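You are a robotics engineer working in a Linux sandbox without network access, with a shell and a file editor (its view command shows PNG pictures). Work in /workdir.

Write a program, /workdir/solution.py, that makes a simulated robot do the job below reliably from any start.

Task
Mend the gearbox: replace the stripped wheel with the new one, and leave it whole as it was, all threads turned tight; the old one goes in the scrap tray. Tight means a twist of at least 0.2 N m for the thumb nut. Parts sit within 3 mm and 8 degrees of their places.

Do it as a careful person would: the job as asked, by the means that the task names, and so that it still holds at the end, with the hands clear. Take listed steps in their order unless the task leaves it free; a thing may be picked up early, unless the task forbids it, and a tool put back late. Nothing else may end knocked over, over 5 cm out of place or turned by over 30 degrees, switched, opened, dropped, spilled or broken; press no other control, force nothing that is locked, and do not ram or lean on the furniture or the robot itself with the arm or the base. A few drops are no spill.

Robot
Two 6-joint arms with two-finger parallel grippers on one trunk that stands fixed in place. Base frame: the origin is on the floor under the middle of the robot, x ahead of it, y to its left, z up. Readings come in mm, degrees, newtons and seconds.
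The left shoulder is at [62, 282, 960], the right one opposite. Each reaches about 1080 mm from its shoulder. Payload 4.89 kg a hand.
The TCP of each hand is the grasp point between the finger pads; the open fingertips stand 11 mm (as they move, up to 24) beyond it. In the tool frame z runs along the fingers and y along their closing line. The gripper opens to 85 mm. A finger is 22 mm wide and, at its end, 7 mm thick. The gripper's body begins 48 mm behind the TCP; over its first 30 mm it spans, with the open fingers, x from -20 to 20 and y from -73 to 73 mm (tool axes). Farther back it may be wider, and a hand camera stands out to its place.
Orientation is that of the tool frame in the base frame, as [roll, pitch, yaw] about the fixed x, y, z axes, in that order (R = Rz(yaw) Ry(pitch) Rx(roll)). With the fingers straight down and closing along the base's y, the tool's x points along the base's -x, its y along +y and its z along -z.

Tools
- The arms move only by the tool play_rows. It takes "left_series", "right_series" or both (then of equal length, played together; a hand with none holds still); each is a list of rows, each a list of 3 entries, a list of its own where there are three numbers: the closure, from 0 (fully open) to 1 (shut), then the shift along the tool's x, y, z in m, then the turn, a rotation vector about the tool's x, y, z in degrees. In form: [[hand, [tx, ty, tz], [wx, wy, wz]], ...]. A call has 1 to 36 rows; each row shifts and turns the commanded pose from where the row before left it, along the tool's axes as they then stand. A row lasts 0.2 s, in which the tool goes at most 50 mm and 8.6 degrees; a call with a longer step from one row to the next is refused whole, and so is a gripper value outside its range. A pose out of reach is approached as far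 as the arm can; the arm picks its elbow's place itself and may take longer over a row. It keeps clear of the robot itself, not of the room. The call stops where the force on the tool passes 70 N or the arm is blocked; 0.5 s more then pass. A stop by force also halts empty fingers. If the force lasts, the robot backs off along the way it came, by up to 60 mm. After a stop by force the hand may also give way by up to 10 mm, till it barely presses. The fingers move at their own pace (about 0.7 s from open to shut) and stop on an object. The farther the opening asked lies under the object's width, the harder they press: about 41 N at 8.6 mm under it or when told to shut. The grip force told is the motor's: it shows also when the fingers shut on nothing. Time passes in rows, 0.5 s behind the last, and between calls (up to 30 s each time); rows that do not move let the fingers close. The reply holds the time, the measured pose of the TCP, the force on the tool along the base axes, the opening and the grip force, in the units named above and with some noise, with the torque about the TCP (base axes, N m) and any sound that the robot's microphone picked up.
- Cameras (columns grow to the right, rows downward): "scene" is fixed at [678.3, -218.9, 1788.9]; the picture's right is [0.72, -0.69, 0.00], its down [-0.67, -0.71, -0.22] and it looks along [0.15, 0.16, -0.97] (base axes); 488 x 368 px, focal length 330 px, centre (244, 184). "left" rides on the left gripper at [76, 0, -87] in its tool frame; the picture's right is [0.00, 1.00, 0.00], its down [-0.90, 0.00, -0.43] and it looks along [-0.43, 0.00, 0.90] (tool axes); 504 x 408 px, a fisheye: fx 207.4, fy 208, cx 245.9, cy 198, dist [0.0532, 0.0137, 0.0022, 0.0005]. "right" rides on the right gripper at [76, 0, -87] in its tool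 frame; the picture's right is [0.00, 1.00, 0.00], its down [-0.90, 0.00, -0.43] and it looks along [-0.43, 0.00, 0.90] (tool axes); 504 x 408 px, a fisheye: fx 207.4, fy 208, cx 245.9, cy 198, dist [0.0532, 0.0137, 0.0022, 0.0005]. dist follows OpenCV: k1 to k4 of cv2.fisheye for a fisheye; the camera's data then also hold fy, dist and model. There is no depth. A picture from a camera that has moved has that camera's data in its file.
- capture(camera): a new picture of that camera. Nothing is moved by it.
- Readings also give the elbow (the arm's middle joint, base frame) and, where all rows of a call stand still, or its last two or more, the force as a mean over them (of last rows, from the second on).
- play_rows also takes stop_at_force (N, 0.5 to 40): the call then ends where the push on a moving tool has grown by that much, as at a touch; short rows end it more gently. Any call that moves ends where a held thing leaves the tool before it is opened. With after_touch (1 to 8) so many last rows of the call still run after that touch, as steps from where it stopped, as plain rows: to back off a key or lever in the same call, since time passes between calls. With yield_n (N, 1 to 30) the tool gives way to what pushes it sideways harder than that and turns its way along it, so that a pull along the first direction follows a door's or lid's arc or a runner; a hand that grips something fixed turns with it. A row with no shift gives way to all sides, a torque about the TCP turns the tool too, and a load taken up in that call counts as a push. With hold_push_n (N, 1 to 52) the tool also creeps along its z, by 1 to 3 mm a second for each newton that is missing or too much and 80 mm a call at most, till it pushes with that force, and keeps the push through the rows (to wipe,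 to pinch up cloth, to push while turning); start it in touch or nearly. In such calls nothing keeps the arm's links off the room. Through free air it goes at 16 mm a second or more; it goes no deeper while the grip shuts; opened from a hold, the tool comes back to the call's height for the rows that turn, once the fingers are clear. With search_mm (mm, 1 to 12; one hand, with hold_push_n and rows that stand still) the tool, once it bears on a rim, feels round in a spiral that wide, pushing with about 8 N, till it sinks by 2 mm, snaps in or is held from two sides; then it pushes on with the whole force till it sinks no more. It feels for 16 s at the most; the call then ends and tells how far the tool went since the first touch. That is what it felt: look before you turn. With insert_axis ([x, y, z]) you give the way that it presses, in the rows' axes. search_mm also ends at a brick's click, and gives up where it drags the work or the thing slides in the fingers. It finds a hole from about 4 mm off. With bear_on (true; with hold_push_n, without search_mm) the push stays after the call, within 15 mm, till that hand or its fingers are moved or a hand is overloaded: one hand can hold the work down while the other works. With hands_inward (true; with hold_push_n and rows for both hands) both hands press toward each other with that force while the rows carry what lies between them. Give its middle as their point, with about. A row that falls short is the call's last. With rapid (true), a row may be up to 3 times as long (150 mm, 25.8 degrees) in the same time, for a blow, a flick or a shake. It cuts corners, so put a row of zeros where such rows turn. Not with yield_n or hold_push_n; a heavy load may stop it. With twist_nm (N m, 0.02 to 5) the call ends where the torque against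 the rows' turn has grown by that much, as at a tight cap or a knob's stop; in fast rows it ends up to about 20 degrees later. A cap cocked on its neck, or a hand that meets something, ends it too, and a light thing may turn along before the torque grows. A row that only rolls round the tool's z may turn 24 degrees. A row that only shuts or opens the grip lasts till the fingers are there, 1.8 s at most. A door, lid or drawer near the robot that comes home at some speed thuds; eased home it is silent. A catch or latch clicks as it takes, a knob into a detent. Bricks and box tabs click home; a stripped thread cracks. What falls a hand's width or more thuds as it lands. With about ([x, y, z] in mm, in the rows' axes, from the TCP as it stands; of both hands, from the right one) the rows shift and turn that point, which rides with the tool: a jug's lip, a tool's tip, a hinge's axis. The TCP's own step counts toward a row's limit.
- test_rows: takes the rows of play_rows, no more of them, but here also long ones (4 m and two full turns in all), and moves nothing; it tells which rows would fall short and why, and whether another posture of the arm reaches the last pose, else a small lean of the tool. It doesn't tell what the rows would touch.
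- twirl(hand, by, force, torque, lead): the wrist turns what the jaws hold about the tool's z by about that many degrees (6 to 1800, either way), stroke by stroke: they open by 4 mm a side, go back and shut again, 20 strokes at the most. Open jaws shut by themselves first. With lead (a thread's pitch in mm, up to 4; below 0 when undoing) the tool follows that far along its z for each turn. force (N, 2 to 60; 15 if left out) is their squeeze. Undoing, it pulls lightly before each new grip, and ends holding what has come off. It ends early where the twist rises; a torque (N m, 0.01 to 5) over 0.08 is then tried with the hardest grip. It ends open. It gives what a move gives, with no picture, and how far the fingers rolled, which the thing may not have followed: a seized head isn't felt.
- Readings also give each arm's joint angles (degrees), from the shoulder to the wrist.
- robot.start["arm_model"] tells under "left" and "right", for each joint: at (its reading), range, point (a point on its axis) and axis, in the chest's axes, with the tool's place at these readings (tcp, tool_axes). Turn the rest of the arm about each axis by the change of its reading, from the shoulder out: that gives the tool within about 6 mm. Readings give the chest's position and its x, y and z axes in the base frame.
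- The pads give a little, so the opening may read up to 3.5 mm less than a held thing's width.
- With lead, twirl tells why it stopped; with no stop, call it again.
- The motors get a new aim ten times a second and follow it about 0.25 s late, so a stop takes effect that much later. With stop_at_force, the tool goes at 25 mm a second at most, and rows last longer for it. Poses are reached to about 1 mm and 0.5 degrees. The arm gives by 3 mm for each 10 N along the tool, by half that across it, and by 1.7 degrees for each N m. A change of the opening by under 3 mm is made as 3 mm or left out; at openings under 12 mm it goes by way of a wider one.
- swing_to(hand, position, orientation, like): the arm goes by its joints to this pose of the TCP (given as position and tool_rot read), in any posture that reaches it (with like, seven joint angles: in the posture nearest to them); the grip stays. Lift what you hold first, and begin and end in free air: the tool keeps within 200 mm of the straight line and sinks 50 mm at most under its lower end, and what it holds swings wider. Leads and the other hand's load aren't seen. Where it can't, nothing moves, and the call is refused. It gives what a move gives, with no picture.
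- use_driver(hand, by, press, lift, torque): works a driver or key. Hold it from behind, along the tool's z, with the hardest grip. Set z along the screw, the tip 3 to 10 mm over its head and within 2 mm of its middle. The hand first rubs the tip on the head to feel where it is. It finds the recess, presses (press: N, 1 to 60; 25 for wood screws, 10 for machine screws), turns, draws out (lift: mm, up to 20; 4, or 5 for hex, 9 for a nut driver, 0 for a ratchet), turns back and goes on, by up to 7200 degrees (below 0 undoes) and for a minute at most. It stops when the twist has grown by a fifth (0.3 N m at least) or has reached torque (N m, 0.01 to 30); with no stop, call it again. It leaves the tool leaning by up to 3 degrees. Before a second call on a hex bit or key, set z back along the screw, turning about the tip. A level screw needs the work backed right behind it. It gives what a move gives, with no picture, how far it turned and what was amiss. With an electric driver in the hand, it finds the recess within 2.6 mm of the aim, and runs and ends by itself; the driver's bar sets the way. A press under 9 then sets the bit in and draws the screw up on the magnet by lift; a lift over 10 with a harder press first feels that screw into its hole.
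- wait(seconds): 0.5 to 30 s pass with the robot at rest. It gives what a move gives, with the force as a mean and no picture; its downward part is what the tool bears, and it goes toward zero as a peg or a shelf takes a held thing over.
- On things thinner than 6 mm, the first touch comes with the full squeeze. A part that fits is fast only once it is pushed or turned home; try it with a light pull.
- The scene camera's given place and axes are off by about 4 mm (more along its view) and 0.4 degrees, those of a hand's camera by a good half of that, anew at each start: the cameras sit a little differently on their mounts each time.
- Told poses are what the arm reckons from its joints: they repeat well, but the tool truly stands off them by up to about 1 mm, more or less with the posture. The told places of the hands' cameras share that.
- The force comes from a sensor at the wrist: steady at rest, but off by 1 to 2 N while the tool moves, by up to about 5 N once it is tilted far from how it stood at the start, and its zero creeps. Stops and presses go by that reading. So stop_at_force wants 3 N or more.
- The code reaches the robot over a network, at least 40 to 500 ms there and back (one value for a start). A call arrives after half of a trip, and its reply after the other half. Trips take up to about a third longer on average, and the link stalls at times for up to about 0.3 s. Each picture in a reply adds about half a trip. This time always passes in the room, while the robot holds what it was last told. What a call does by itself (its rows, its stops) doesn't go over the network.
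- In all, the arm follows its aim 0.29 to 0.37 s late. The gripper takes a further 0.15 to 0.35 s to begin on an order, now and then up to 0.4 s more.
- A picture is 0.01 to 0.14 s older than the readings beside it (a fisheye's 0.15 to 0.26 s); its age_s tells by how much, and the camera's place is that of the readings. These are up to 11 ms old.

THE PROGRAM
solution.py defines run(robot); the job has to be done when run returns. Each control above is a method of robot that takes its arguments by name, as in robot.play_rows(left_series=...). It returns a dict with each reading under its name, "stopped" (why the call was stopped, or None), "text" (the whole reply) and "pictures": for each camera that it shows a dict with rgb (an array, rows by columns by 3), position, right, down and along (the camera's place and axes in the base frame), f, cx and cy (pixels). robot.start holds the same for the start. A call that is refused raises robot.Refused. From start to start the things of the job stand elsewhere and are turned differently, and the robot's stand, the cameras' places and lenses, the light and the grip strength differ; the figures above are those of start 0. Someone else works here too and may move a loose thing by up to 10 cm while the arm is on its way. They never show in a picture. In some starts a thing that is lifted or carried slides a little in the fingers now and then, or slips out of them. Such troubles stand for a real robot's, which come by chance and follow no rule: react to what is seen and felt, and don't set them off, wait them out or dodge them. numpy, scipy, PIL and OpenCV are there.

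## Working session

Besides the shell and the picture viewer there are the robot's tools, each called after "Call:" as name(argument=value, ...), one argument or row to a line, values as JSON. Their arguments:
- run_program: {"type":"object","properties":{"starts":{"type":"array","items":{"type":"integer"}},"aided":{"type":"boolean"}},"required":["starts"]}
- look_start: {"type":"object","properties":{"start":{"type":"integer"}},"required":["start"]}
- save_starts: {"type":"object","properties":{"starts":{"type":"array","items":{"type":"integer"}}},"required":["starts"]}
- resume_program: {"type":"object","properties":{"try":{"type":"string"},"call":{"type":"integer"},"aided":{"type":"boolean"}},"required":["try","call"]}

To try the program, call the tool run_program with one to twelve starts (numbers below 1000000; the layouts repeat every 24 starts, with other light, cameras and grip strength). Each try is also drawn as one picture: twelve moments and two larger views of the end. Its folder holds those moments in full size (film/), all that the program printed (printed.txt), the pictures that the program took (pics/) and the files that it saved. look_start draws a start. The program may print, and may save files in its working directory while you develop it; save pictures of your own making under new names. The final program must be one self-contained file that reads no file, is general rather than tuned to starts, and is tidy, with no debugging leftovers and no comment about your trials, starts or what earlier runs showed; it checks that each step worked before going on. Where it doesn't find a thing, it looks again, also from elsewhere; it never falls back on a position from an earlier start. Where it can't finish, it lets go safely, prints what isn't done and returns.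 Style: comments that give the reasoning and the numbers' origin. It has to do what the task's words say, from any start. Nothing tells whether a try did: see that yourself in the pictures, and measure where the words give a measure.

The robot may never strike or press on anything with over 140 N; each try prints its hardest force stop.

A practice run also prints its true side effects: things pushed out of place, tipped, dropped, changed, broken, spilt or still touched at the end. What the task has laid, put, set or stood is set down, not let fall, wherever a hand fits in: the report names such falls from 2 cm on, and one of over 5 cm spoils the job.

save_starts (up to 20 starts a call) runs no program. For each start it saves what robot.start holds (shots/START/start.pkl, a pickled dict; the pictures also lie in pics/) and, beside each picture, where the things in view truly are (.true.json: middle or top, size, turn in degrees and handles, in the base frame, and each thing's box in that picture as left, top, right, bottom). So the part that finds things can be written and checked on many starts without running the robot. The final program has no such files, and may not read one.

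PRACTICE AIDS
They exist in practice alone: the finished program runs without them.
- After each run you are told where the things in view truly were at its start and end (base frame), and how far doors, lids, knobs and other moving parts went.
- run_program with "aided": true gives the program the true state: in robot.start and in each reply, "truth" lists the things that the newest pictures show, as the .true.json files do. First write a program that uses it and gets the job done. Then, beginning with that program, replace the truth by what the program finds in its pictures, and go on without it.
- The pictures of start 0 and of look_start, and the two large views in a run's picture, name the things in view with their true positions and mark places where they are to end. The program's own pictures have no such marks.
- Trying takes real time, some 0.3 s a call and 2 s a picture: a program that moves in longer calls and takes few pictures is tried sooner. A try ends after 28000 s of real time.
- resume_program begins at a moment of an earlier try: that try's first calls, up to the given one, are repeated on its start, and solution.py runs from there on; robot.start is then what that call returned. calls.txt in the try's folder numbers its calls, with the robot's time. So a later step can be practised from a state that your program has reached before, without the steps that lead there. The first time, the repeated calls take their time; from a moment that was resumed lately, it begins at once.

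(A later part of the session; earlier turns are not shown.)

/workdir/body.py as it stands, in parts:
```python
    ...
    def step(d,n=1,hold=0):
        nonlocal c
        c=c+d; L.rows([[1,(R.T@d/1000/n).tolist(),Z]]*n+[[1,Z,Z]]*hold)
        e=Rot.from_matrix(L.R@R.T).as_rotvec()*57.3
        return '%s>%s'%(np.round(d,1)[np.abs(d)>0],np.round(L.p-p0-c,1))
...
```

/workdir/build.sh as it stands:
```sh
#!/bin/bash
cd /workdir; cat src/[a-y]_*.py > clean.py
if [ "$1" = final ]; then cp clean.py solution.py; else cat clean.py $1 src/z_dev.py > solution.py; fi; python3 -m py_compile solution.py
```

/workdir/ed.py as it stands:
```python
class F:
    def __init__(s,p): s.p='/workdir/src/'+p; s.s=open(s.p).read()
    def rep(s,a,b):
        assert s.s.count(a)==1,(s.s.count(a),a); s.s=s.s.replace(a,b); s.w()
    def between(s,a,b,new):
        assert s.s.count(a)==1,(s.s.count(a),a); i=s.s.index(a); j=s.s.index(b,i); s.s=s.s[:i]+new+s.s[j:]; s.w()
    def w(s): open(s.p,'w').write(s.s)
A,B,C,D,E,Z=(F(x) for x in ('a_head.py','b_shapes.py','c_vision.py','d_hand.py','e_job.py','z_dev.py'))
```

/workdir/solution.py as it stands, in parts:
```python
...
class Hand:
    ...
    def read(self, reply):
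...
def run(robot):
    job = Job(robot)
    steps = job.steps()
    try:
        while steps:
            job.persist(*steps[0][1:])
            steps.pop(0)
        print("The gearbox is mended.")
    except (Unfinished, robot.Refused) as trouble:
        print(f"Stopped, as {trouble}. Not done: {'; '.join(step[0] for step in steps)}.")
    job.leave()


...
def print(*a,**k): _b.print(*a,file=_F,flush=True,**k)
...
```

View /workdir/runs/033_start105/film.png

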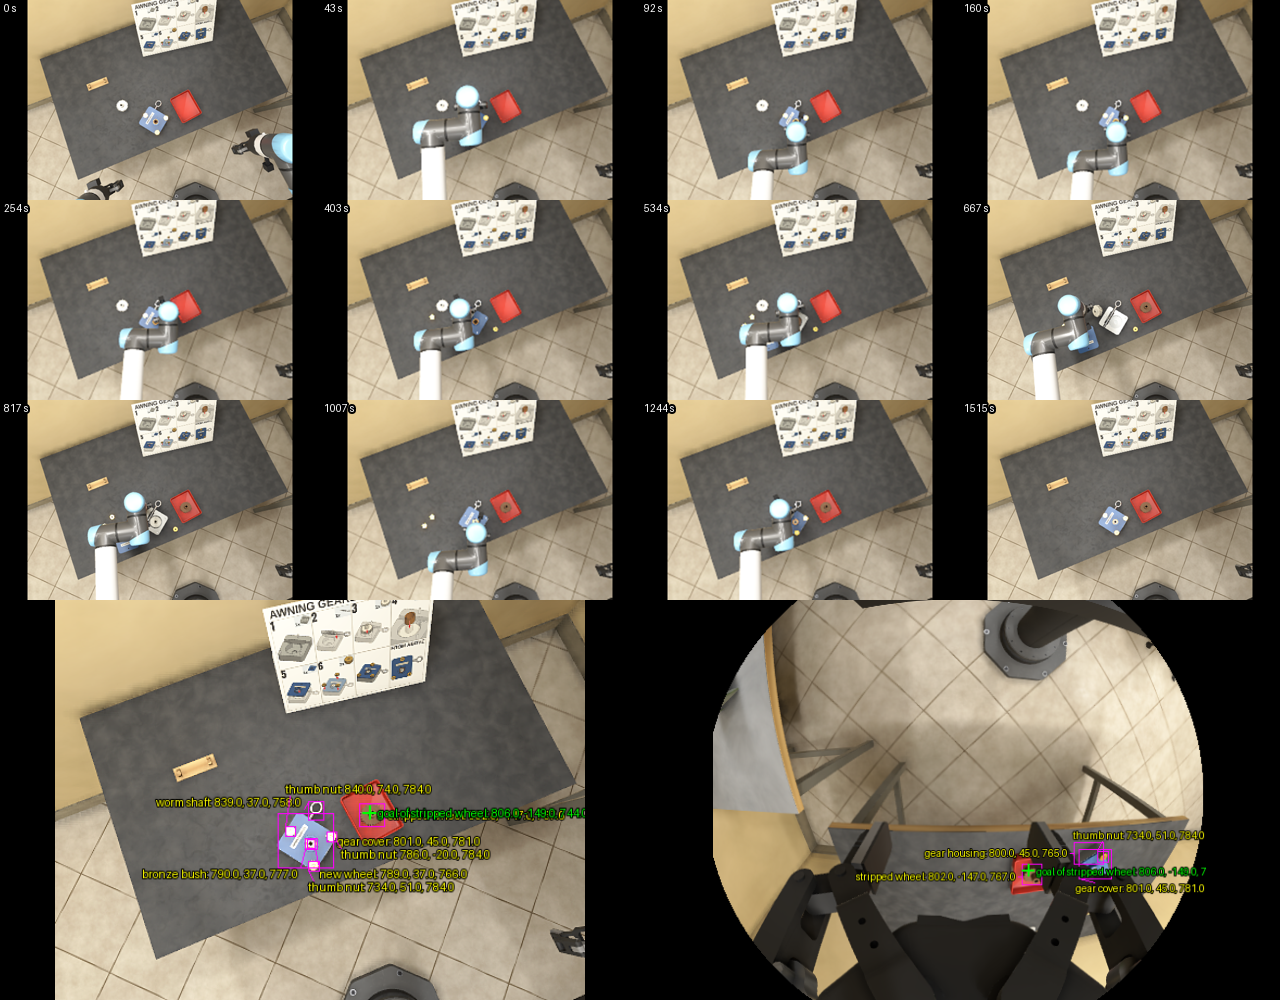

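```bash
cd /workdir && grep -B7 -A6 "raised Missed" runs/033_start106/log.txt | cut -c1-170 | head -24; cat runs/033_start105/printed.txt | cut -c1-300 | tail -5; grep -c "survey" runs/033*/log.txt | tr '\n' ' '
```

```text
  feel_to 579 #281 to 792.6 {'force': 15.0, 'step': 1.0, 'yield_n': 1.0} False l [750.5 144.1 796.6] y6.1 l0.0 F[-1.9  0.8  8.3] T0.02 gap22.1
  seat 579 #281 True
STEP install ('bush', 23.4)
   fit585 #285 bush [ 899.9   185.27  739.38 -101.9 ] q1.00 
  feel_to 590 #288 to 775.9 {'step': 5.0} False l [900.  184.9 776.3] y-7.0 l-0.0 F[ 1.3 -0.2  0.6] T0.03 gap43.2
  align 592 #289 l err [ 0.3  -0.27  0.02] -0.2
  feel_to 593 #290 to 771.9  False l [899.9 184.8 772.1] y-7.0 l-0.0 F[ 1.  -0.3  0.2] T0.04 gap43.2
  grasp597 raised Missed('bush')
   fit601 #295 bush [ 901.1   192.47  739.38 -101.9 ] q0.00 
   fit601 #295 bush [892.48 103.71 739.38   0.  ] q1.00 
   fit604 #297 bush [892.09 103.07 739.38   0.  ] q0.99 
  feel_to 609 #300 to 775.9 {'step': 5.0} False l [892.3 103.4 775.2] y42.9 l-0.1 F[ 1.2 -0.4 -0.2] T0.03 gap42.9
  align 610 #301 l err [ 0.31  0.23 -0.68] 0.1
  feel_to 612 #302 to 771.9  False l [892.4 103.1 771.5] y42.9 l-0.1 F[ 1.5 -0.5  0.4] T0.05 gap42.9
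runs/033_start100/log.txt:1 runs/033_start101/log.txt:1 runs/033_start102/log.txt:1 runs/033_start103/log.txt:1 runs/033_start104/log.txt:2 runs/033_start105/log.txt:1 runs/033_start106/log.txt:1 runs/033_start107/log.txt:1 runs/033_start108/log.txt:1 runs/033_start109/log.txt:1 
```

```bash
cd /workdir && python3 - <<'EOF'
from ed import *
E.rep('''    except (Unfinished, robot.Refused) as trouble:
        print(f"Stopped, as {trouble}. Not done: {'; '.join(step[0] for step in steps)}.")
''','''    except Exception as trouble:        # whatever the cause, the hands have to let go and draw back
        print(f"Stopped: {trouble}. Not done: {'; '.join(step[0] for step in steps)}.")
''')
EOF
./build.sh final; python3 lint.py | tail -3; python3 -m pyflakes solution.py 2>&1 | head; grep -n -i "start [0-9]\|trial\|debug\|earlier run\|truth\|open(\|TODO\|pickle" solution.py; awk 'length>120' solution.py | wc -l; sed -n '/def make_out/,/def fallen_grips/p' solution.py; sed -n '/def retrieve/,/cannot be picked/p' solution.py | head -28
```

```text
no attr set()
never used set()
long []
python3.13: No module named pyflakes
0
    def make_out(self, views, kind, near):
        """A fallen part's origin and axes in these views, or None."""
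        toothed = fit_teeth(views, near) if kind is NEW_WHEEL else None
        if toothed is not None:
            return toothed
        starts = [tipped(yaw, tilt) for tilt, count in ((0, 1), (45, 5), (90, 8), (135, 5), (180, 1))
                  for yaw in np.arange(count) * 360.0 / count]
        if kind is COVER:       # it is too wide to turn over, or far round, in so short a fall
            starts = [turn(self.fallen[3] + by) for by in (0.0, 30.0, -30.0)]
        fits = [fit_outline(views, kind, spot, starts, self.table, self.taken(spot, kind, None, kind.radius))
                for spot in agreed_spots(views, kind, near)[:3]]
        score, origin, axes = max(fits, key=lambda f: f[0], default=(0.0, None, None))
        if score < 0.44:        # a spot in a wide stretch of the colour would score 0.4
            return None
        # Most parts land level, and then their edges tell more than their outline; a nut's
        # outline is so nearly round that it may be any way up.
        half = np.array([0.0, 0.0, kind.drums[-1][1] / 2])
        level = fit_level(views, kind, np.append(origin + axes @ half - half, bearing(axes[:, 0])))
        if level is None:
            return origin, axes
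        right_way_up = kind is OLD_WHEEL and level[2] < self.table + 10.0      # else its face is 14 mm higher
        if kind is not NUT and axes[2, 2] < 0.8 and not right_way_up:
            return origin, axes
        if kind is NUT and level[2] < self.table - 4.0:     # 5 mm lower: it lies on its head
            return at_height(level, self.table + NUT.face), tipped(0.0, 180.0)
        return level[:3], turn(level[3])

    def trace(self, kind):
        """Find the fallen part. Returns the hand that has seen it, and the part's origin and axes."""
        for xy in itertools.chain([self.fallen, self.box], self.sightings(kind, self.table)):
            near = at_height(xy, self.table)
            for _ in range(3):
                reached = self.worker.reaches(at_height(near, self.table + ROAM + HEAP), None, 15.0)
                hand = self.worker if reached else self.nearer(near)
                views = self.views_round(hand, near, kind)
                pose = self.make_out(views, kind, near) if len(views) > 1 else None
                if pose is None:
                    break
                if apart(pose[0], near) < 45.0:
                    return hand, *pose
                near = at_height(pose[0], self.table)       # seen from one side only: go round it
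        if kind is NEW_WHEEL:       # then it is on the housing, with its teeth turned from the cameras
            near = place(self.box, BOX_MIDDLE)
            pose = fit_teeth(self.views_round(self.worker, near, kind), near, 0.018)
            if pose is not None:
                return self.worker, *pose
        raise Unfinished(f"the fallen {kind.name} is nowhere to be seen")

    def fallen_grips(self, hand, kind, origin, axis):
    def retrieve(self):
        """Get the part that has slipped to lie flat and right side up on the table again."""
        name, kind, misses = self.carried, KINDS[self.carried], 0
        for _ in range(10):
            hand, origin, axes = self.trace(kind)
            axis, middle = axes[:, 2], origin + axes @ kind.middle
            self.fallen = np.append(origin, bearing(axes[:, 0]) if kind is COVER else 0.0)
            upright = (abs(axis[2]) if kind is BUSH else axis[2]) > 0.9
            low = lowest(kind, origin, axis) - self.table
            # With nothing to lean on, a part lies level even if it seems tilted by 25 degrees.
            alone = headroom(np.append(at_height(middle, self.table), kind.radius + 4.0)[None], self.posts(None)) > 0.0
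            threaded = [nut for nut, stud in NUTS.items() if kind is NUT and nut not in self.fitted and upright
                        and apart(origin, place(self.box, stud)) < 5.0 and low < STUD_TOP - 1.0]
            if threaded:        # the nuts are all alike, so it now counts as that stud's own
                if threaded[0] != name:
                    self.lying[name] = self.lying.pop(threaded[0])
                self.fitted.add(threaded[0])
                self.raised[threaded[0]], self.fallen = THREAD, None
                return self.undo_nut(threaded[0])
            if upright and (alone or abs(axis[2]) > 0.997) and low < 7.0 and not self.taken(middle, kind):
                self.lying[name], self.fallen = self.pose_at(kind, middle, self.table), None
                return None
            ways = self.fallen_grips(hand, kind, origin, axis)
            skip = 3 * misses ** 2      # ways that rank alike differ little
            way = next((way for way in ways[skip:] + ways[:skip]
                        if hand.can_follow([(at_height(way[0], self.floor(hand)), *way[1:3]), way[:3]])), None)
            if way is None:
                break
```

Call:
run_program(
  starts=[20,21,22,23,110,111,112,113,114,115],
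)

```text
start 20: the program ran to its end; ended at 1365 s after 598 calls; force stops 0; side effects: none; picture: runs/034_start20/film.png
truly, at the start (base frame, mm): gear housing middle [793.0, -9.0, 765.0], turned -41.0 degrees; worm shaft middle [832.0, -8.0, 758.0], turned -41.0 degrees; new wheel middle [1029.0, 49.0, 763.0], turned -170.0 degrees; bronze bush middle [784.0, -19.0, 777.0], turned -41.0 degrees; gear cover middle [793.0, -9.0, 781.0], turned -41.0 degrees; thumb nut middle [727.0, -18.0, 784.0], turned -41.0 degrees; thumb nut middle [794.0, -75.0, 784.0], turned -41.0 degrees; thumb nut middle [825.0, 28.0, 784.0], turned -41.0 degrees; stripped wheel middle [784.0, -19.0, 766.0], turned -41.0 degrees; scrap tray top [954.0, -259.0, 744.0], turned -53.0 degrees; scrap tray middle [954.0, -259.0, 755.0], turned -53.0 degrees
truly, at the end (base frame, mm): gear housing middle [792.0, -9.0, 765.0], turned -42.0 degrees; worm shaft middle [832.0, -9.0, 758.0], turned -42.0 degrees; new wheel middle [783.0, -19.0, 766.0], turned 137.0 degrees; bronze bush middle [784.0, -19.0, 777.0], turned -28.0 degrees; gear cover middle [792.0, -10.0, 781.0], turned -43.0 degrees; thumb nut middle [726.0, -16.0, 784.0], turned 45.0 degrees; thumb nut middle [791.0, -76.0, 784.0], turned 126.0 degrees; thumb nut middle [826.0, 27.0, 784.0], turned 109.0 degrees; stripped wheel middle [953.0, -260.0, 767.0], turned -133.0 degrees; scrap tray top [954.0, -259.0, 744.0], turned -53.0 degrees
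The thumb nut 1 took a twist of 0.35 N m.
The thumb nut 2 took a twist of 0.29 N m.
The thumb nut 3 took a twist of 0.33 N m.
The gearbox is mended.

start 21: the program ran to its end; ended at 1194 s after 573 calls; force stops 0; side effects: none; picture: runs/034_start21/film.png
truly, at the start (base frame, mm): gear housing middle [806.0, -124.0, 765.0], turned -122.0 degrees; worm shaft middle [813.0, -163.0, 758.0], turned -122.0 degrees; new wheel middle [787.0, 114.0, 763.0], turned -170.0 degrees; bronze bush middle [794.0, -117.0, 777.0], turned -122.0 degrees; gear cover middle [806.0, -124.0, 781.0], turned -122.0 degrees; thumb nut middle [787.0, -61.0, 784.0], turned -122.0 degrees; thumb nut middle [741.0, -135.0, 784.0], turned -122.0 degrees; thumb nut middle [848.0, -150.0, 784.0], turned -122.0 degrees; stripped wheel middle [794.0, -117.0, 766.0], turned -122.0 degrees; scrap tray top [986.0, -46.0, 744.0], turned 111.0 degrees
truly, at the end (base frame, mm): gear housing middle [804.0, -121.0, 765.0], turned -122.0 degrees; worm shaft middle [811.0, -160.0, 758.0], turned -122.0 degrees; new wheel middle [793.0, -114.0, 766.0], turned -122.0 degrees; bronze bush middle [793.0, -114.0, 777.0], turned -123.0 degrees; gear cover middle [805.0, -121.0, 781.0], turned -123.0 degrees; thumb nut middle [786.0, -58.0, 784.0], turned 11.0 degrees; thumb nut middle [739.0, -132.0, 784.0], turned 21.0 degrees; thumb nut middle [846.0, -148.0, 784.0], turned 16.0 degrees; stripped wheel middle [980.0, -49.0, 767.0], turned -122.0 degrees; scrap tray top [986.0, -46.0, 744.0], turned 111.0 degrees
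The thumb nut 1 took a twist of 0.32 N m.
The thumb nut 2 took a twist of 0.29 N m.
The thumb nut 3 took a twist of 0.34 N m.
The gearbox is mended.

start 22: the program ran to its end; ended at 1343 s after 670 calls; force stops 0; side effects: none; picture: runs/034_start22/film.png
truly, at the start (base frame, mm): gear housing middle [718.0, -90.0, 765.0], turned -88.0 degrees; worm shaft middle [745.0, -118.0, 758.0], turned -88.0 degrees; new wheel middle [707.0, 106.0, 763.0], turned -16.0 degrees; bronze bush middle [704.0, -91.0, 777.0], turned -88.0 degrees; gear cover middle [718.0, -90.0, 781.0], turned -88.0 degrees; thumb nut middle [666.0, -48.0, 784.0], turned -88.0 degrees; thumb nut middle [670.0, -136.0, 784.0], turned -88.0 degrees; thumb nut middle [767.0, -88.0, 784.0], turned -88.0 degrees; stripped wheel middle [704.0, -91.0, 766.0], turned -88.0 degrees; scrap tray top [907.0, -3.0, 744.0], turned 100.0 degrees
truly, at the end (base frame, mm): gear housing middle [716.0, -90.0, 765.0], turned -87.0 degrees; worm shaft middle [744.0, -118.0, 758.0], turned -87.0 degrees; new wheel middle [703.0, -91.0, 766.0], turned -88.0 degrees; bronze bush middle [703.0, -90.0, 777.0], turned -87.0 degrees; gear cover middle [716.0, -90.0, 781.0], turned -87.0 degrees; thumb nut middle [665.0, -48.0, 784.0], turned 44.0 degrees; thumb nut middle [669.0, -136.0, 784.0], turned 57.0 degrees; thumb nut middle [766.0, -87.0, 784.0], turned -37.0 degrees; stripped wheel middle [904.0, -4.0, 767.0], turned -83.0 degrees; scrap tray top [907.0, -3.0, 744.0], turned 100.0 degrees
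The thumb nut 3 slipped out of the fingers.
The thumb nut 3 slipped out of the fingers.
The thumb nut 3 slipped out of the fingers.
The thumb nut 1 took a twist of 0.30 N m.
The thumb nut 2 took a twist of 0.35 N m.
The thumb nut 3 took a twist of 0.29 N m.
The gearbox is mended.

start 23: the program ran to its end; ended at 1106 s after 575 calls; force stops 0; side effects: none; picture: runs/034_start23/film.png
truly, at the start (base frame, mm): gear housing middle [772.0, -50.0, 765.0], turned -66.0 degrees; worm shaft middle [808.0, -66.0, 758.0], turned -66.0 degrees; new wheel middle [895.0, 260.0, 763.0], turned -36.0 degrees; bronze bush middle [759.0, -55.0, 777.0], turned -66.0 degrees; gear cover middle [772.0, -50.0, 781.0], turned -66.0 degrees; thumb nut middle [709.0, -30.0, 784.0], turned -66.0 degrees; thumb nut middle [745.0, -110.0, 784.0], turned -66.0 degrees; thumb nut middle [817.0, -30.0, 784.0], turned -66.0 degrees; stripped wheel middle [759.0, -55.0, 766.0], turned -66.0 degrees; scrap tray top [766.0, -315.0, 744.0], turned -105.0 degrees; scrap tray middle [766.0, -315.0, 755.0], turned -105.0 degrees
truly, at the end (base frame, mm): gear housing middle [772.0, -50.0, 765.0], turned -67.0 degrees; worm shaft middle [808.0, -67.0, 758.0], turned -67.0 degrees; new wheel middle [760.0, -56.0, 766.0], turned -67.0 degrees; bronze bush middle [760.0, -55.0, 777.0], turned -66.0 degrees; gear cover middle [772.0, -50.0, 781.0], turned -67.0 degrees; thumb nut middle [709.0, -30.0, 784.0], turned 54.0 degrees; thumb nut middle [744.0, -110.0, 784.0], turned 58.0 degrees; thumb nut middle [818.0, -31.0, 784.0], turned 46.0 degrees; stripped wheel middle [767.0, -315.0, 767.0], turned -86.0 degrees; scrap tray top [766.0, -315.0, 744.0],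 turned -105.0 degrees
The thumb nut 1 took a twist of 0.30 N m.
The thumb nut 2 took a twist of 0.36 N m.
The thumb nut 3 took a twist of 0.28 N m.
The gearbox is mended.

start 110: the program ran to its end; ended at 1107 s after 566 calls; force stops 0; side effects: none; picture: runs/034_start110/film.png
truly, at the start (base frame, mm): gear housing middle [798.0, 62.0, 765.0], turned -98.0 degrees; worm shaft middle [820.0, 29.0, 758.0], turned -98.0 degrees; new wheel middle [908.0, 180.0, 763.0], turned -75.0 degrees; bronze bush middle [784.0, 64.0, 777.0], turned -98.0 degrees; gear cover middle [798.0, 62.0, 781.0], turned -98.0 degrees; thumb nut middle [755.0, 112.0, 784.0], turned -98.0 degrees; thumb nut middle [743.0, 25.0, 784.0], turned -98.0 degrees; thumb nut middle [847.0, 55.0, 784.0], turned -98.0 degrees; stripped wheel middle [784.0, 64.0, 766.0], turned -98.0 degrees; scrap tray top [747.0, -177.0, 744.0], turned -90.0 degrees; scrap tray middle [747.0, -177.0, 755.0], turned -90.0 degrees
truly, at the end (base frame, mm): gear housing middle [799.0, 64.0, 765.0], turned -100.0 degrees; worm shaft middle [820.0, 31.0, 758.0], turned -100.0 degrees; new wheel middle [786.0, 66.0, 766.0], turned -100.0 degrees; bronze bush middle [786.0, 66.0, 777.0], turned -100.0 degrees; gear cover middle [800.0, 64.0, 781.0], turned -100.0 degrees; thumb nut middle [758.0, 116.0, 784.0], turned 18.0 degrees; thumb nut middle [743.0, 29.0, 784.0], turned 44.0 degrees; thumb nut middle [848.0, 55.0, 784.0], turned 42.0 degrees; stripped wheel middle [750.0, -176.0, 767.0], turned -109.0 degrees; scrap tray top [747.0, -177.0, 744.0], turned -90.0 degrees
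The thumb nut 1 took a twist of 0.32 N m.
The thumb nut 2 took a twist of 0.29 N m.
The thumb nut 3 took a twist of 0.31 N m.
The gearbox is mended.

start 111: the program ran to its end; ended at 1195 s after 590 calls; force stops 0; side effects: none; picture: runs/034_start111/film.png
truly, at the start (base frame, mm): gear housing middle [760.0, -7.0, 765.0], turned -65.0 degrees; worm shaft middle [796.0, -23.0, 758.0], turned -65.0 degrees; new wheel middle [901.0, 81.0, 763.0], turned 14.0 degrees; bronze bush middle [747.0, -13.0, 777.0], turned -65.0 degrees; gear cover middle [760.0, -7.0, 781.0], turned -65.0 degrees; thumb nut middle [696.0, 12.0, 784.0], turned -65.0 degrees; thumb nut middle [733.0, -68.0, 784.0], turned -65.0 degrees; thumb nut middle [805.0, 14.0, 784.0], turned -65.0 degrees; stripped wheel middle [747.0, -13.0, 766.0], turned -65.0 degrees; scrap tray top [911.0, -273.0, 744.0], turned -75.0 degrees; scrap tray middle [911.0, -273.0, 755.0], turned -75.0 degrees
truly, at the end (base frame, mm): gear housing middle [760.0, -7.0, 765.0], turned -67.0 degrees; worm shaft middle [795.0, -24.0, 758.0], turned -67.0 degrees; new wheel middle [747.0, -12.0, 766.0], turned -66.0 degrees; bronze bush middle [748.0, -12.0, 777.0], turned -80.0 degrees; gear cover middle [760.0, -7.0, 781.0], turned -67.0 degrees; thumb nut middle [697.0, 15.0, 784.0], turned 57.0 degrees; thumb nut middle [731.0, -66.0, 784.0], turned 81.0 degrees; thumb nut middle [805.0, 13.0, 784.0], turned 48.0 degrees; stripped wheel middle [908.0, -272.0, 767.0], turned -68.0 degrees; scrap tray top [911.0, -273.0, 744.0], turned -75.0 degrees
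The bush slipped out of the fingers.
The thumb nut 1 took a twist of 0.32 N m.
The thumb nut 2 took a twist of 0.32 N m.
The thumb nut 3 took a twist of 0.30 N m.
The gearbox is mended.

start 112: the program ran to its end; ended at 1135 s after 601 calls; force stops 0; side effects: none; picture: runs/034_start112/film.png
truly, at the start (base frame, mm): gear housing middle [836.0, 29.0, 765.0], turned -115.0 degrees; worm shaft middle [847.0, -9.0, 758.0], turned -115.0 degrees; new wheel middle [898.0, 213.0, 763.0], turned 159.0 degrees; bronze bush middle [824.0, 35.0, 777.0], turned -115.0 degrees; gear cover middle [836.0, 29.0, 781.0], turned -115.0 degrees; thumb nut middle [810.0, 90.0, 784.0], turned -115.0 degrees; thumb nut middle [772.0, 11.0, 784.0], turned -115.0 degrees; thumb nut middle [881.0, 8.0, 784.0], turned -115.0 degrees; stripped wheel middle [824.0, 35.0, 766.0], turned -115.0 degrees; scrap tray top [805.0, -234.0, 744.0], turned -90.0 degrees; scrap tray middle [805.0, -234.0, 755.0], turned -90.0 degrees
truly, at the end (base frame, mm): gear housing middle [831.0, 33.0, 765.0], turned -115.0 degrees; worm shaft middle [842.0, -5.0, 758.0], turned -116.0 degrees; new wheel middle [819.0, 39.0, 766.0], turned -115.0 degrees; bronze bush middle [819.0, 39.0, 777.0], turned -104.0 degrees; gear cover middle [832.0, 33.0, 781.0], turned -115.0 degrees; thumb nut middle [805.0, 94.0, 784.0], turned -32.0 degrees; thumb nut middle [767.0, 15.0, 784.0], turned -28.0 degrees; thumb nut middle [876.0, 12.0, 784.0], turned 20.0 degrees; stripped wheel middle [806.0, -235.0, 767.0], turned -134.0 degrees; scrap tray top [805.0, -234.0, 744.0], turned -90.0 degrees
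The thumb nut 2 slipped out of the fingers.
The thumb nut 1 took a twist of 0.32 N m.
The thumb nut 2 took a twist of 0.37 N m.
The thumb nut 3 took a twist of 0.36 N m.
The gearbox is mended.

start 113: the program ran to its end; ended at 1464 s after 639 calls; force stops 0; side effects: none; picture: runs/034_start113/film.png
truly, at the start (base frame, mm): gear housing middle [875.0, 84.0, 765.0], turned -54.0 degrees; worm shaft middle [913.0, 76.0, 758.0], turned -54.0 degrees; new wheel middle [890.0, 285.0, 763.0], turned -63.0 degrees; bronze bush middle [864.0, 76.0, 777.0], turned -54.0 degrees; gear cover middle [875.0, 84.0, 781.0], turned -54.0 degrees; thumb nut middle [809.0, 91.0, 784.0], turned -54.0 degrees; thumb nut middle [860.0, 20.0, 784.0], turned -54.0 degrees; thumb nut middle [915.0, 113.0, 784.0], turned -54.0 degrees; stripped wheel middle [864.0, 76.0, 766.0], turned -54.0 degrees; scrap tray top [726.0, -138.0, 744.0], turned -83.0 degrees; scrap tray middle [726.0, -138.0, 755.0], turned -83.0 degrees
truly, at the end (base frame, mm): gear housing middle [876.0, 83.0, 765.0], turned -55.0 degrees; worm shaft middle [914.0, 74.0, 758.0], turned -55.0 degrees; new wheel middle [865.0, 74.0, 766.0], turned -55.0 degrees; bronze bush middle [865.0, 74.0, 777.0], turned 42.0 degrees; gear cover middle [876.0, 82.0, 781.0], turned -54.0 degrees; thumb nut middle [810.0, 90.0, 784.0], turned 129.0 degrees; thumb nut middle [861.0, 18.0, 784.0], turned 143.0 degrees; thumb nut middle [916.0, 111.0, 784.0], turned -6.0 degrees; stripped wheel middle [726.0, -139.0, 767.0], turned -54.0 degrees; scrap tray top [726.0, -138.0, 744.0], turned -83.0 degrees
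The thumb nut 1 took a twist of 0.37 N m.
The thumb nut 2 took a twist of 0.32 N m.
The thumb nut 3 took a twist of 0.32 N m.
The gearbox is mended.

start 114: the program ran to its end; ended at 1107 s after 556 calls; force stops 0; side effects: none; picture: runs/034_start114/film.png
truly, at the start (base frame, mm): gear housing middle [746.0, 66.0, 765.0], turned -100.0 degrees; worm shaft middle [767.0, 33.0, 758.0], turned -100.0 degrees; new wheel middle [790.0, 199.0, 763.0], turned 45.0 degrees; bronze bush middle [733.0, 69.0, 777.0], turned -100.0 degrees; gear cover middle [746.0, 66.0, 781.0], turned -100.0 degrees; thumb nut middle [705.0, 118.0, 784.0], turned -100.0 degrees; thumb nut middle [690.0, 31.0, 784.0], turned -100.0 degrees; thumb nut middle [795.0, 58.0, 784.0], turned -100.0 degrees; stripped wheel middle [733.0, 69.0, 766.0], turned -100.0 degrees; scrap tray top [876.0, -164.0, 744.0], turned -108.0 degrees
truly, at the end (base frame, mm): gear housing middle [746.0, 65.0, 765.0], turned -100.0 degrees; worm shaft middle [767.0, 32.0, 758.0], turned -100.0 degrees; new wheel middle [733.0, 68.0, 766.0], turned 80.0 degrees; bronze bush middle [733.0, 68.0, 777.0], turned -100.0 degrees; gear cover middle [746.0, 65.0, 781.0], turned -101.0 degrees; thumb nut middle [706.0, 118.0, 784.0], turned 33.0 degrees; thumb nut middle [690.0, 31.0, 784.0], turned 28.0 degrees; thumb nut middle [795.0, 56.0, 784.0], turned 31.0 degrees; stripped wheel middle [877.0, -165.0, 767.0], turned -100.0 degrees; scrap tray top [876.0, -164.0, 744.0], turned -108.0 degrees
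The thumb nut 1 took a twist of 0.36 N m.
The thumb nut 2 took a twist of 0.32 N m.
The thumb nut 3 took a twist of 0.37 N m.
The gearbox is mended.

start 115: the program ran to its end; ended at 1322 s after 701 calls; force stops 0; side effects: none; picture: runs/034_start115/film.png
truly, at the start (base frame, mm): gear housing middle [858.0, 74.0, 765.0], turned -94.0 degrees; worm shaft middle [883.0, 43.0, 758.0], turned -94.0 degrees; new wheel middle [806.0, 216.0, 763.0], turned 43.0 degrees; bronze bush middle [845.0, 75.0, 777.0], turned -94.0 degrees; gear cover middle [858.0, 74.0, 781.0], turned -94.0 degrees; thumb nut middle [812.0, 121.0, 784.0], turned -94.0 degrees; thumb nut middle [806.0, 33.0, 784.0], turned -94.0 degrees; thumb nut middle [908.0, 71.0, 784.0], turned -94.0 degrees; stripped wheel middle [845.0, 75.0, 766.0], turned -94.0 degrees; scrap tray top [825.0, -152.0, 744.0], turned -109.0 degrees; scrap tray middle [825.0, -152.0, 755.0], turned -109.0 degrees
truly, at the end (base frame, mm): gear housing middle [847.0, 79.0, 765.0], turned -95.0 degrees; worm shaft middle [871.0, 47.0, 758.0], turned -95.0 degrees; new wheel middle [834.0, 80.0, 766.0], turned 86.0 degrees; bronze bush middle [834.0, 80.0, 777.0], turned -144.0 degrees; gear cover middle [848.0, 80.0, 781.0], turned -95.0 degrees; thumb nut middle [802.0, 127.0, 784.0], turned 60.0 degrees; thumb nut middle [794.0, 39.0, 784.0], turned 71.0 degrees; thumb nut middle [896.0, 75.0, 784.0], turned 62.0 degrees; stripped wheel middle [822.0, -154.0, 767.0], turned -107.0 degrees; scrap tray top [825.0, -152.0, 744.0], turned -109.0 degrees
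The thumb nut 1 took a twist of 0.33 N m.
The thumb nut 2 took a twist of 0.29 N m.
The thumb nut 3 took a twist of 0.34 N m.
The gearbox is mended.
```

```bash
cd /workdir && for r in $(ls -dv runs/034*); do echo "== $r"; sed 's/The thumb nut . took a twist of //' $r/printed.txt | tr '\n' ' ' | cut -c1-420; echo; done
```

```text
== runs/034_start20
0.35 N m. 0.29 N m. 0.33 N m. The gearbox is mended. 

== runs/034_start21
0.32 N m. 0.29 N m. 0.34 N m. The gearbox is mended. 

== runs/034_start22
The thumb nut 3 slipped out of the fingers. The thumb nut 3 slipped out of the fingers. The thumb nut 3 slipped out of the fingers. 0.30 N m. 0.35 N m. 0.29 N m. The gearbox is mended. 

== runs/034_start23
0.30 N m. 0.36 N m. 0.28 N m. The gearbox is mended. 

== runs/034_start110
0.32 N m. 0.29 N m. 0.31 N m. The gearbox is mended. 

== runs/034_start111
The bush slipped out of the fingers. 0.32 N m. 0.32 N m. 0.30 N m. The gearbox is mended. 

== runs/034_start112
The thumb nut 2 slipped out of the fingers. 0.32 N m. 0.37 N m. 0.36 N m. The gearbox is mended. 

== runs/034_start113
0.37 N m. 0.32 N m. 0.32 N m. The gearbox is mended. 

== runs/034_start114
0.36 N m. 0.32 N m. 0.37 N m. The gearbox is mended. 

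== runs/034_start115
0.33 N m. 0.29 N m. 0.34 N m. The gearbox is mended. 
```

```bash
cd /workdir && ls -la solution.py && wc -l solution.py && python3 -c "import ast;ast.parse(open('solution.py').read());print('ok')" && grep -nE "open\(|pickle|truth|imwrite|np\.save|np\.load" solution.py | head; ls -d runs/034*; for d in runs/034*; do echo "== $d"; tail -n 12 $d/printed.txt; done
```

```text
-rw-r--r-- 1 agent agent 108493 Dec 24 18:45 solution.py
2100 solution.py
ok
runs/034_start110
runs/034_start111
runs/034_start112
runs/034_start113
runs/034_start114
runs/034_start115
runs/034_start20
runs/034_start21
runs/034_start22
runs/034_start23
== runs/034_start110
The thumb nut 1 took a twist of 0.32 N m.
The thumb nut 2 took a twist of 0.29 N m.
The thumb nut 3 took a twist of 0.31 N m.
The gearbox is mended.
== runs/034_start111
The bush slipped out of the fingers.
The thumb nut 1 took a twist of 0.32 N m.
The thumb nut 2 took a twist of 0.32 N m.
The thumb nut 3 took a twist of 0.30 N m.
The gearbox is mended.
== runs/034_start112
The thumb nut 2 slipped out of the fingers.
The thumb nut 1 took a twist of 0.32 N m.
The thumb nut 2 took a twist of 0.37 N m.
The thumb nut 3 took a twist of 0.36 N m.
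The gearbox is mended.
== runs/034_start113
The thumb nut 1 took a twist of 0.37 N m.
The thumb nut 2 took a twist of 0.32 N m.
The thumb nut 3 took a twist of 0.32 N m.
The gearbox is mended.
== runs/034_start114
The thumb nut 1 took a twist of 0.36 N m.
The thumb nut 2 took a twist of 0.32 N m.
The thumb nut 3 took a twist of 0.37 N m.
The gearbox is mended.
== runs/034_start115
The thumb nut 1 took a twist of 0.33 N m.
The thumb nut 2 took a twist of 0.29 N m.
The thumb nut 3 took a twist of 0.34 N m.
The gearbox is mended.
== runs/034_start20
The thumb nut 1 took a twist of 0.35 N m.
The thumb nut 2 took a twist of 0.29 N m.
The thumb nut 3 took a twist of 0.33 N m.
The gearbox is mended.
== runs/034_start21
The thumb nut 1 took a twist of 0.32 N m.
The thumb nut 2 took a twist of 0.29 N m.
The thumb nut 3 took a twist of 0.34 N m.
The gearbox is mended.
== runs/034_start22
The thumb nut 3 slipped out of the fingers.
The thumb nut 3 slipped out of the fingers.
The thumb nut 3 slipped out of the fingers.
The thumb nut 1 took a twist of 0.30 N m.
The thumb nut 2 took a twist of 0.35 N m.
The thumb nut 3 took a twist of 0.29 N m.
The gearbox is mended.
== runs/034_start23
The thumb nut 1 took a twist of 0.30 N m.
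The thumb nut 2 took a twist of 0.36 N m.
The thumb nut 3 took a twist of 0.28 N m.
The gearbox is mended.
```

```bash
cd /workdir && ls runs/034_start22 runs/034_start22/film
```

```text
runs/034_start22:
calls.txt
film
film.png
pics
printed.txt
solution.py

runs/034_start22/film:
00_0s.png
01_47s.png
02_81s.png
03_134s.png
04_213s.png
05_304s.png
06_478s.png
07_621s.png
08_774s.png
09_955s.png
10_1117s.png
11_1343s.png
```

View /workdir/runs/034_start22/film.png

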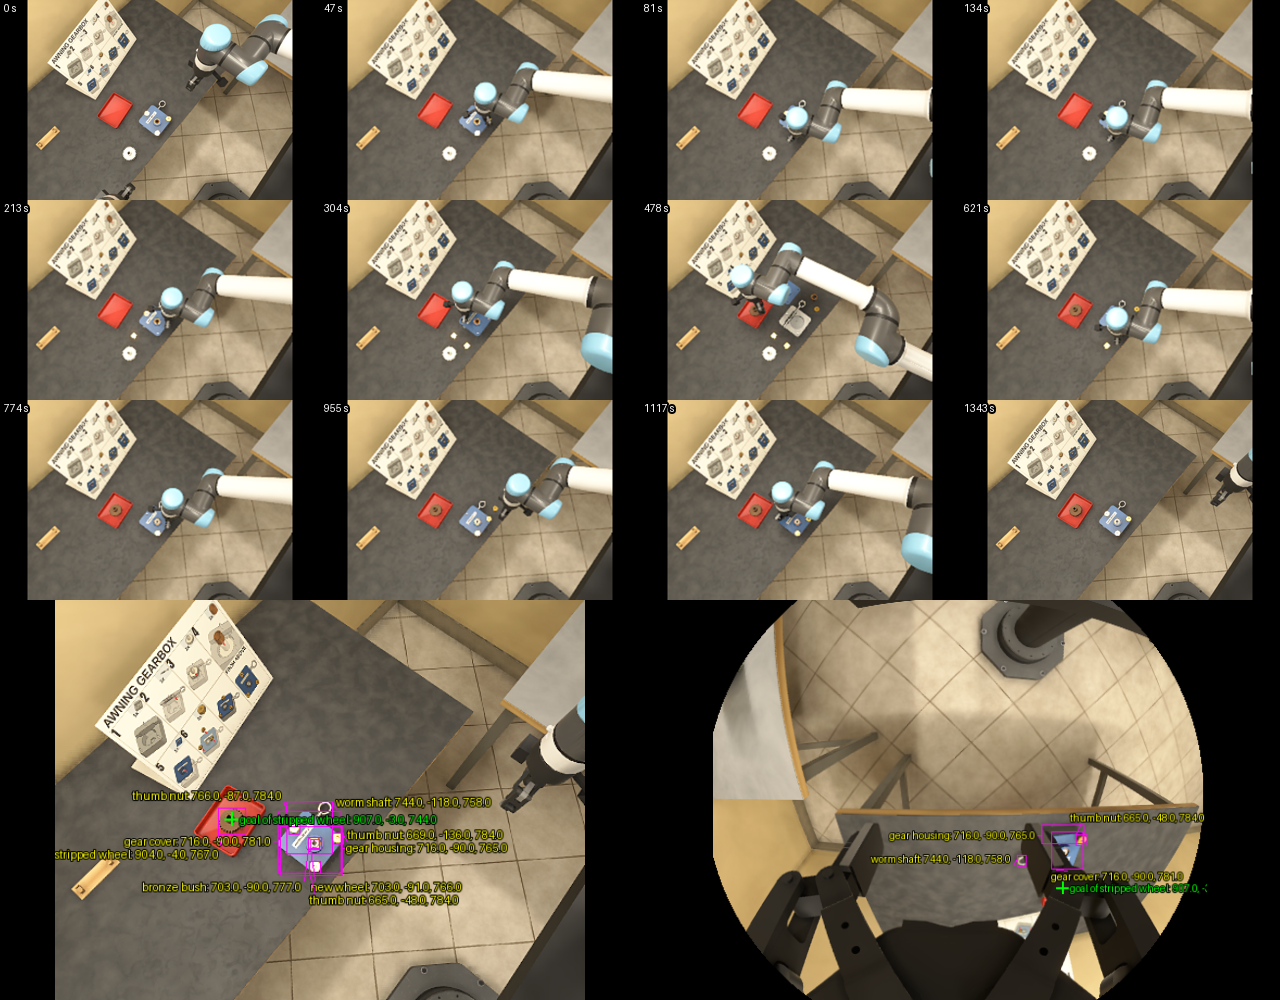

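```bash
cd /workdir && for d in runs/034*; do cmp solution.py $d/solution.py && echo "same $d"; done
```

```text
same runs/034_start110
same runs/034_start111
same runs/034_start112
same runs/034_start113
same runs/034_start114
same runs/034_start115
same runs/034_start20
same runs/034_start21
same runs/034_start22
same runs/034_start23
```

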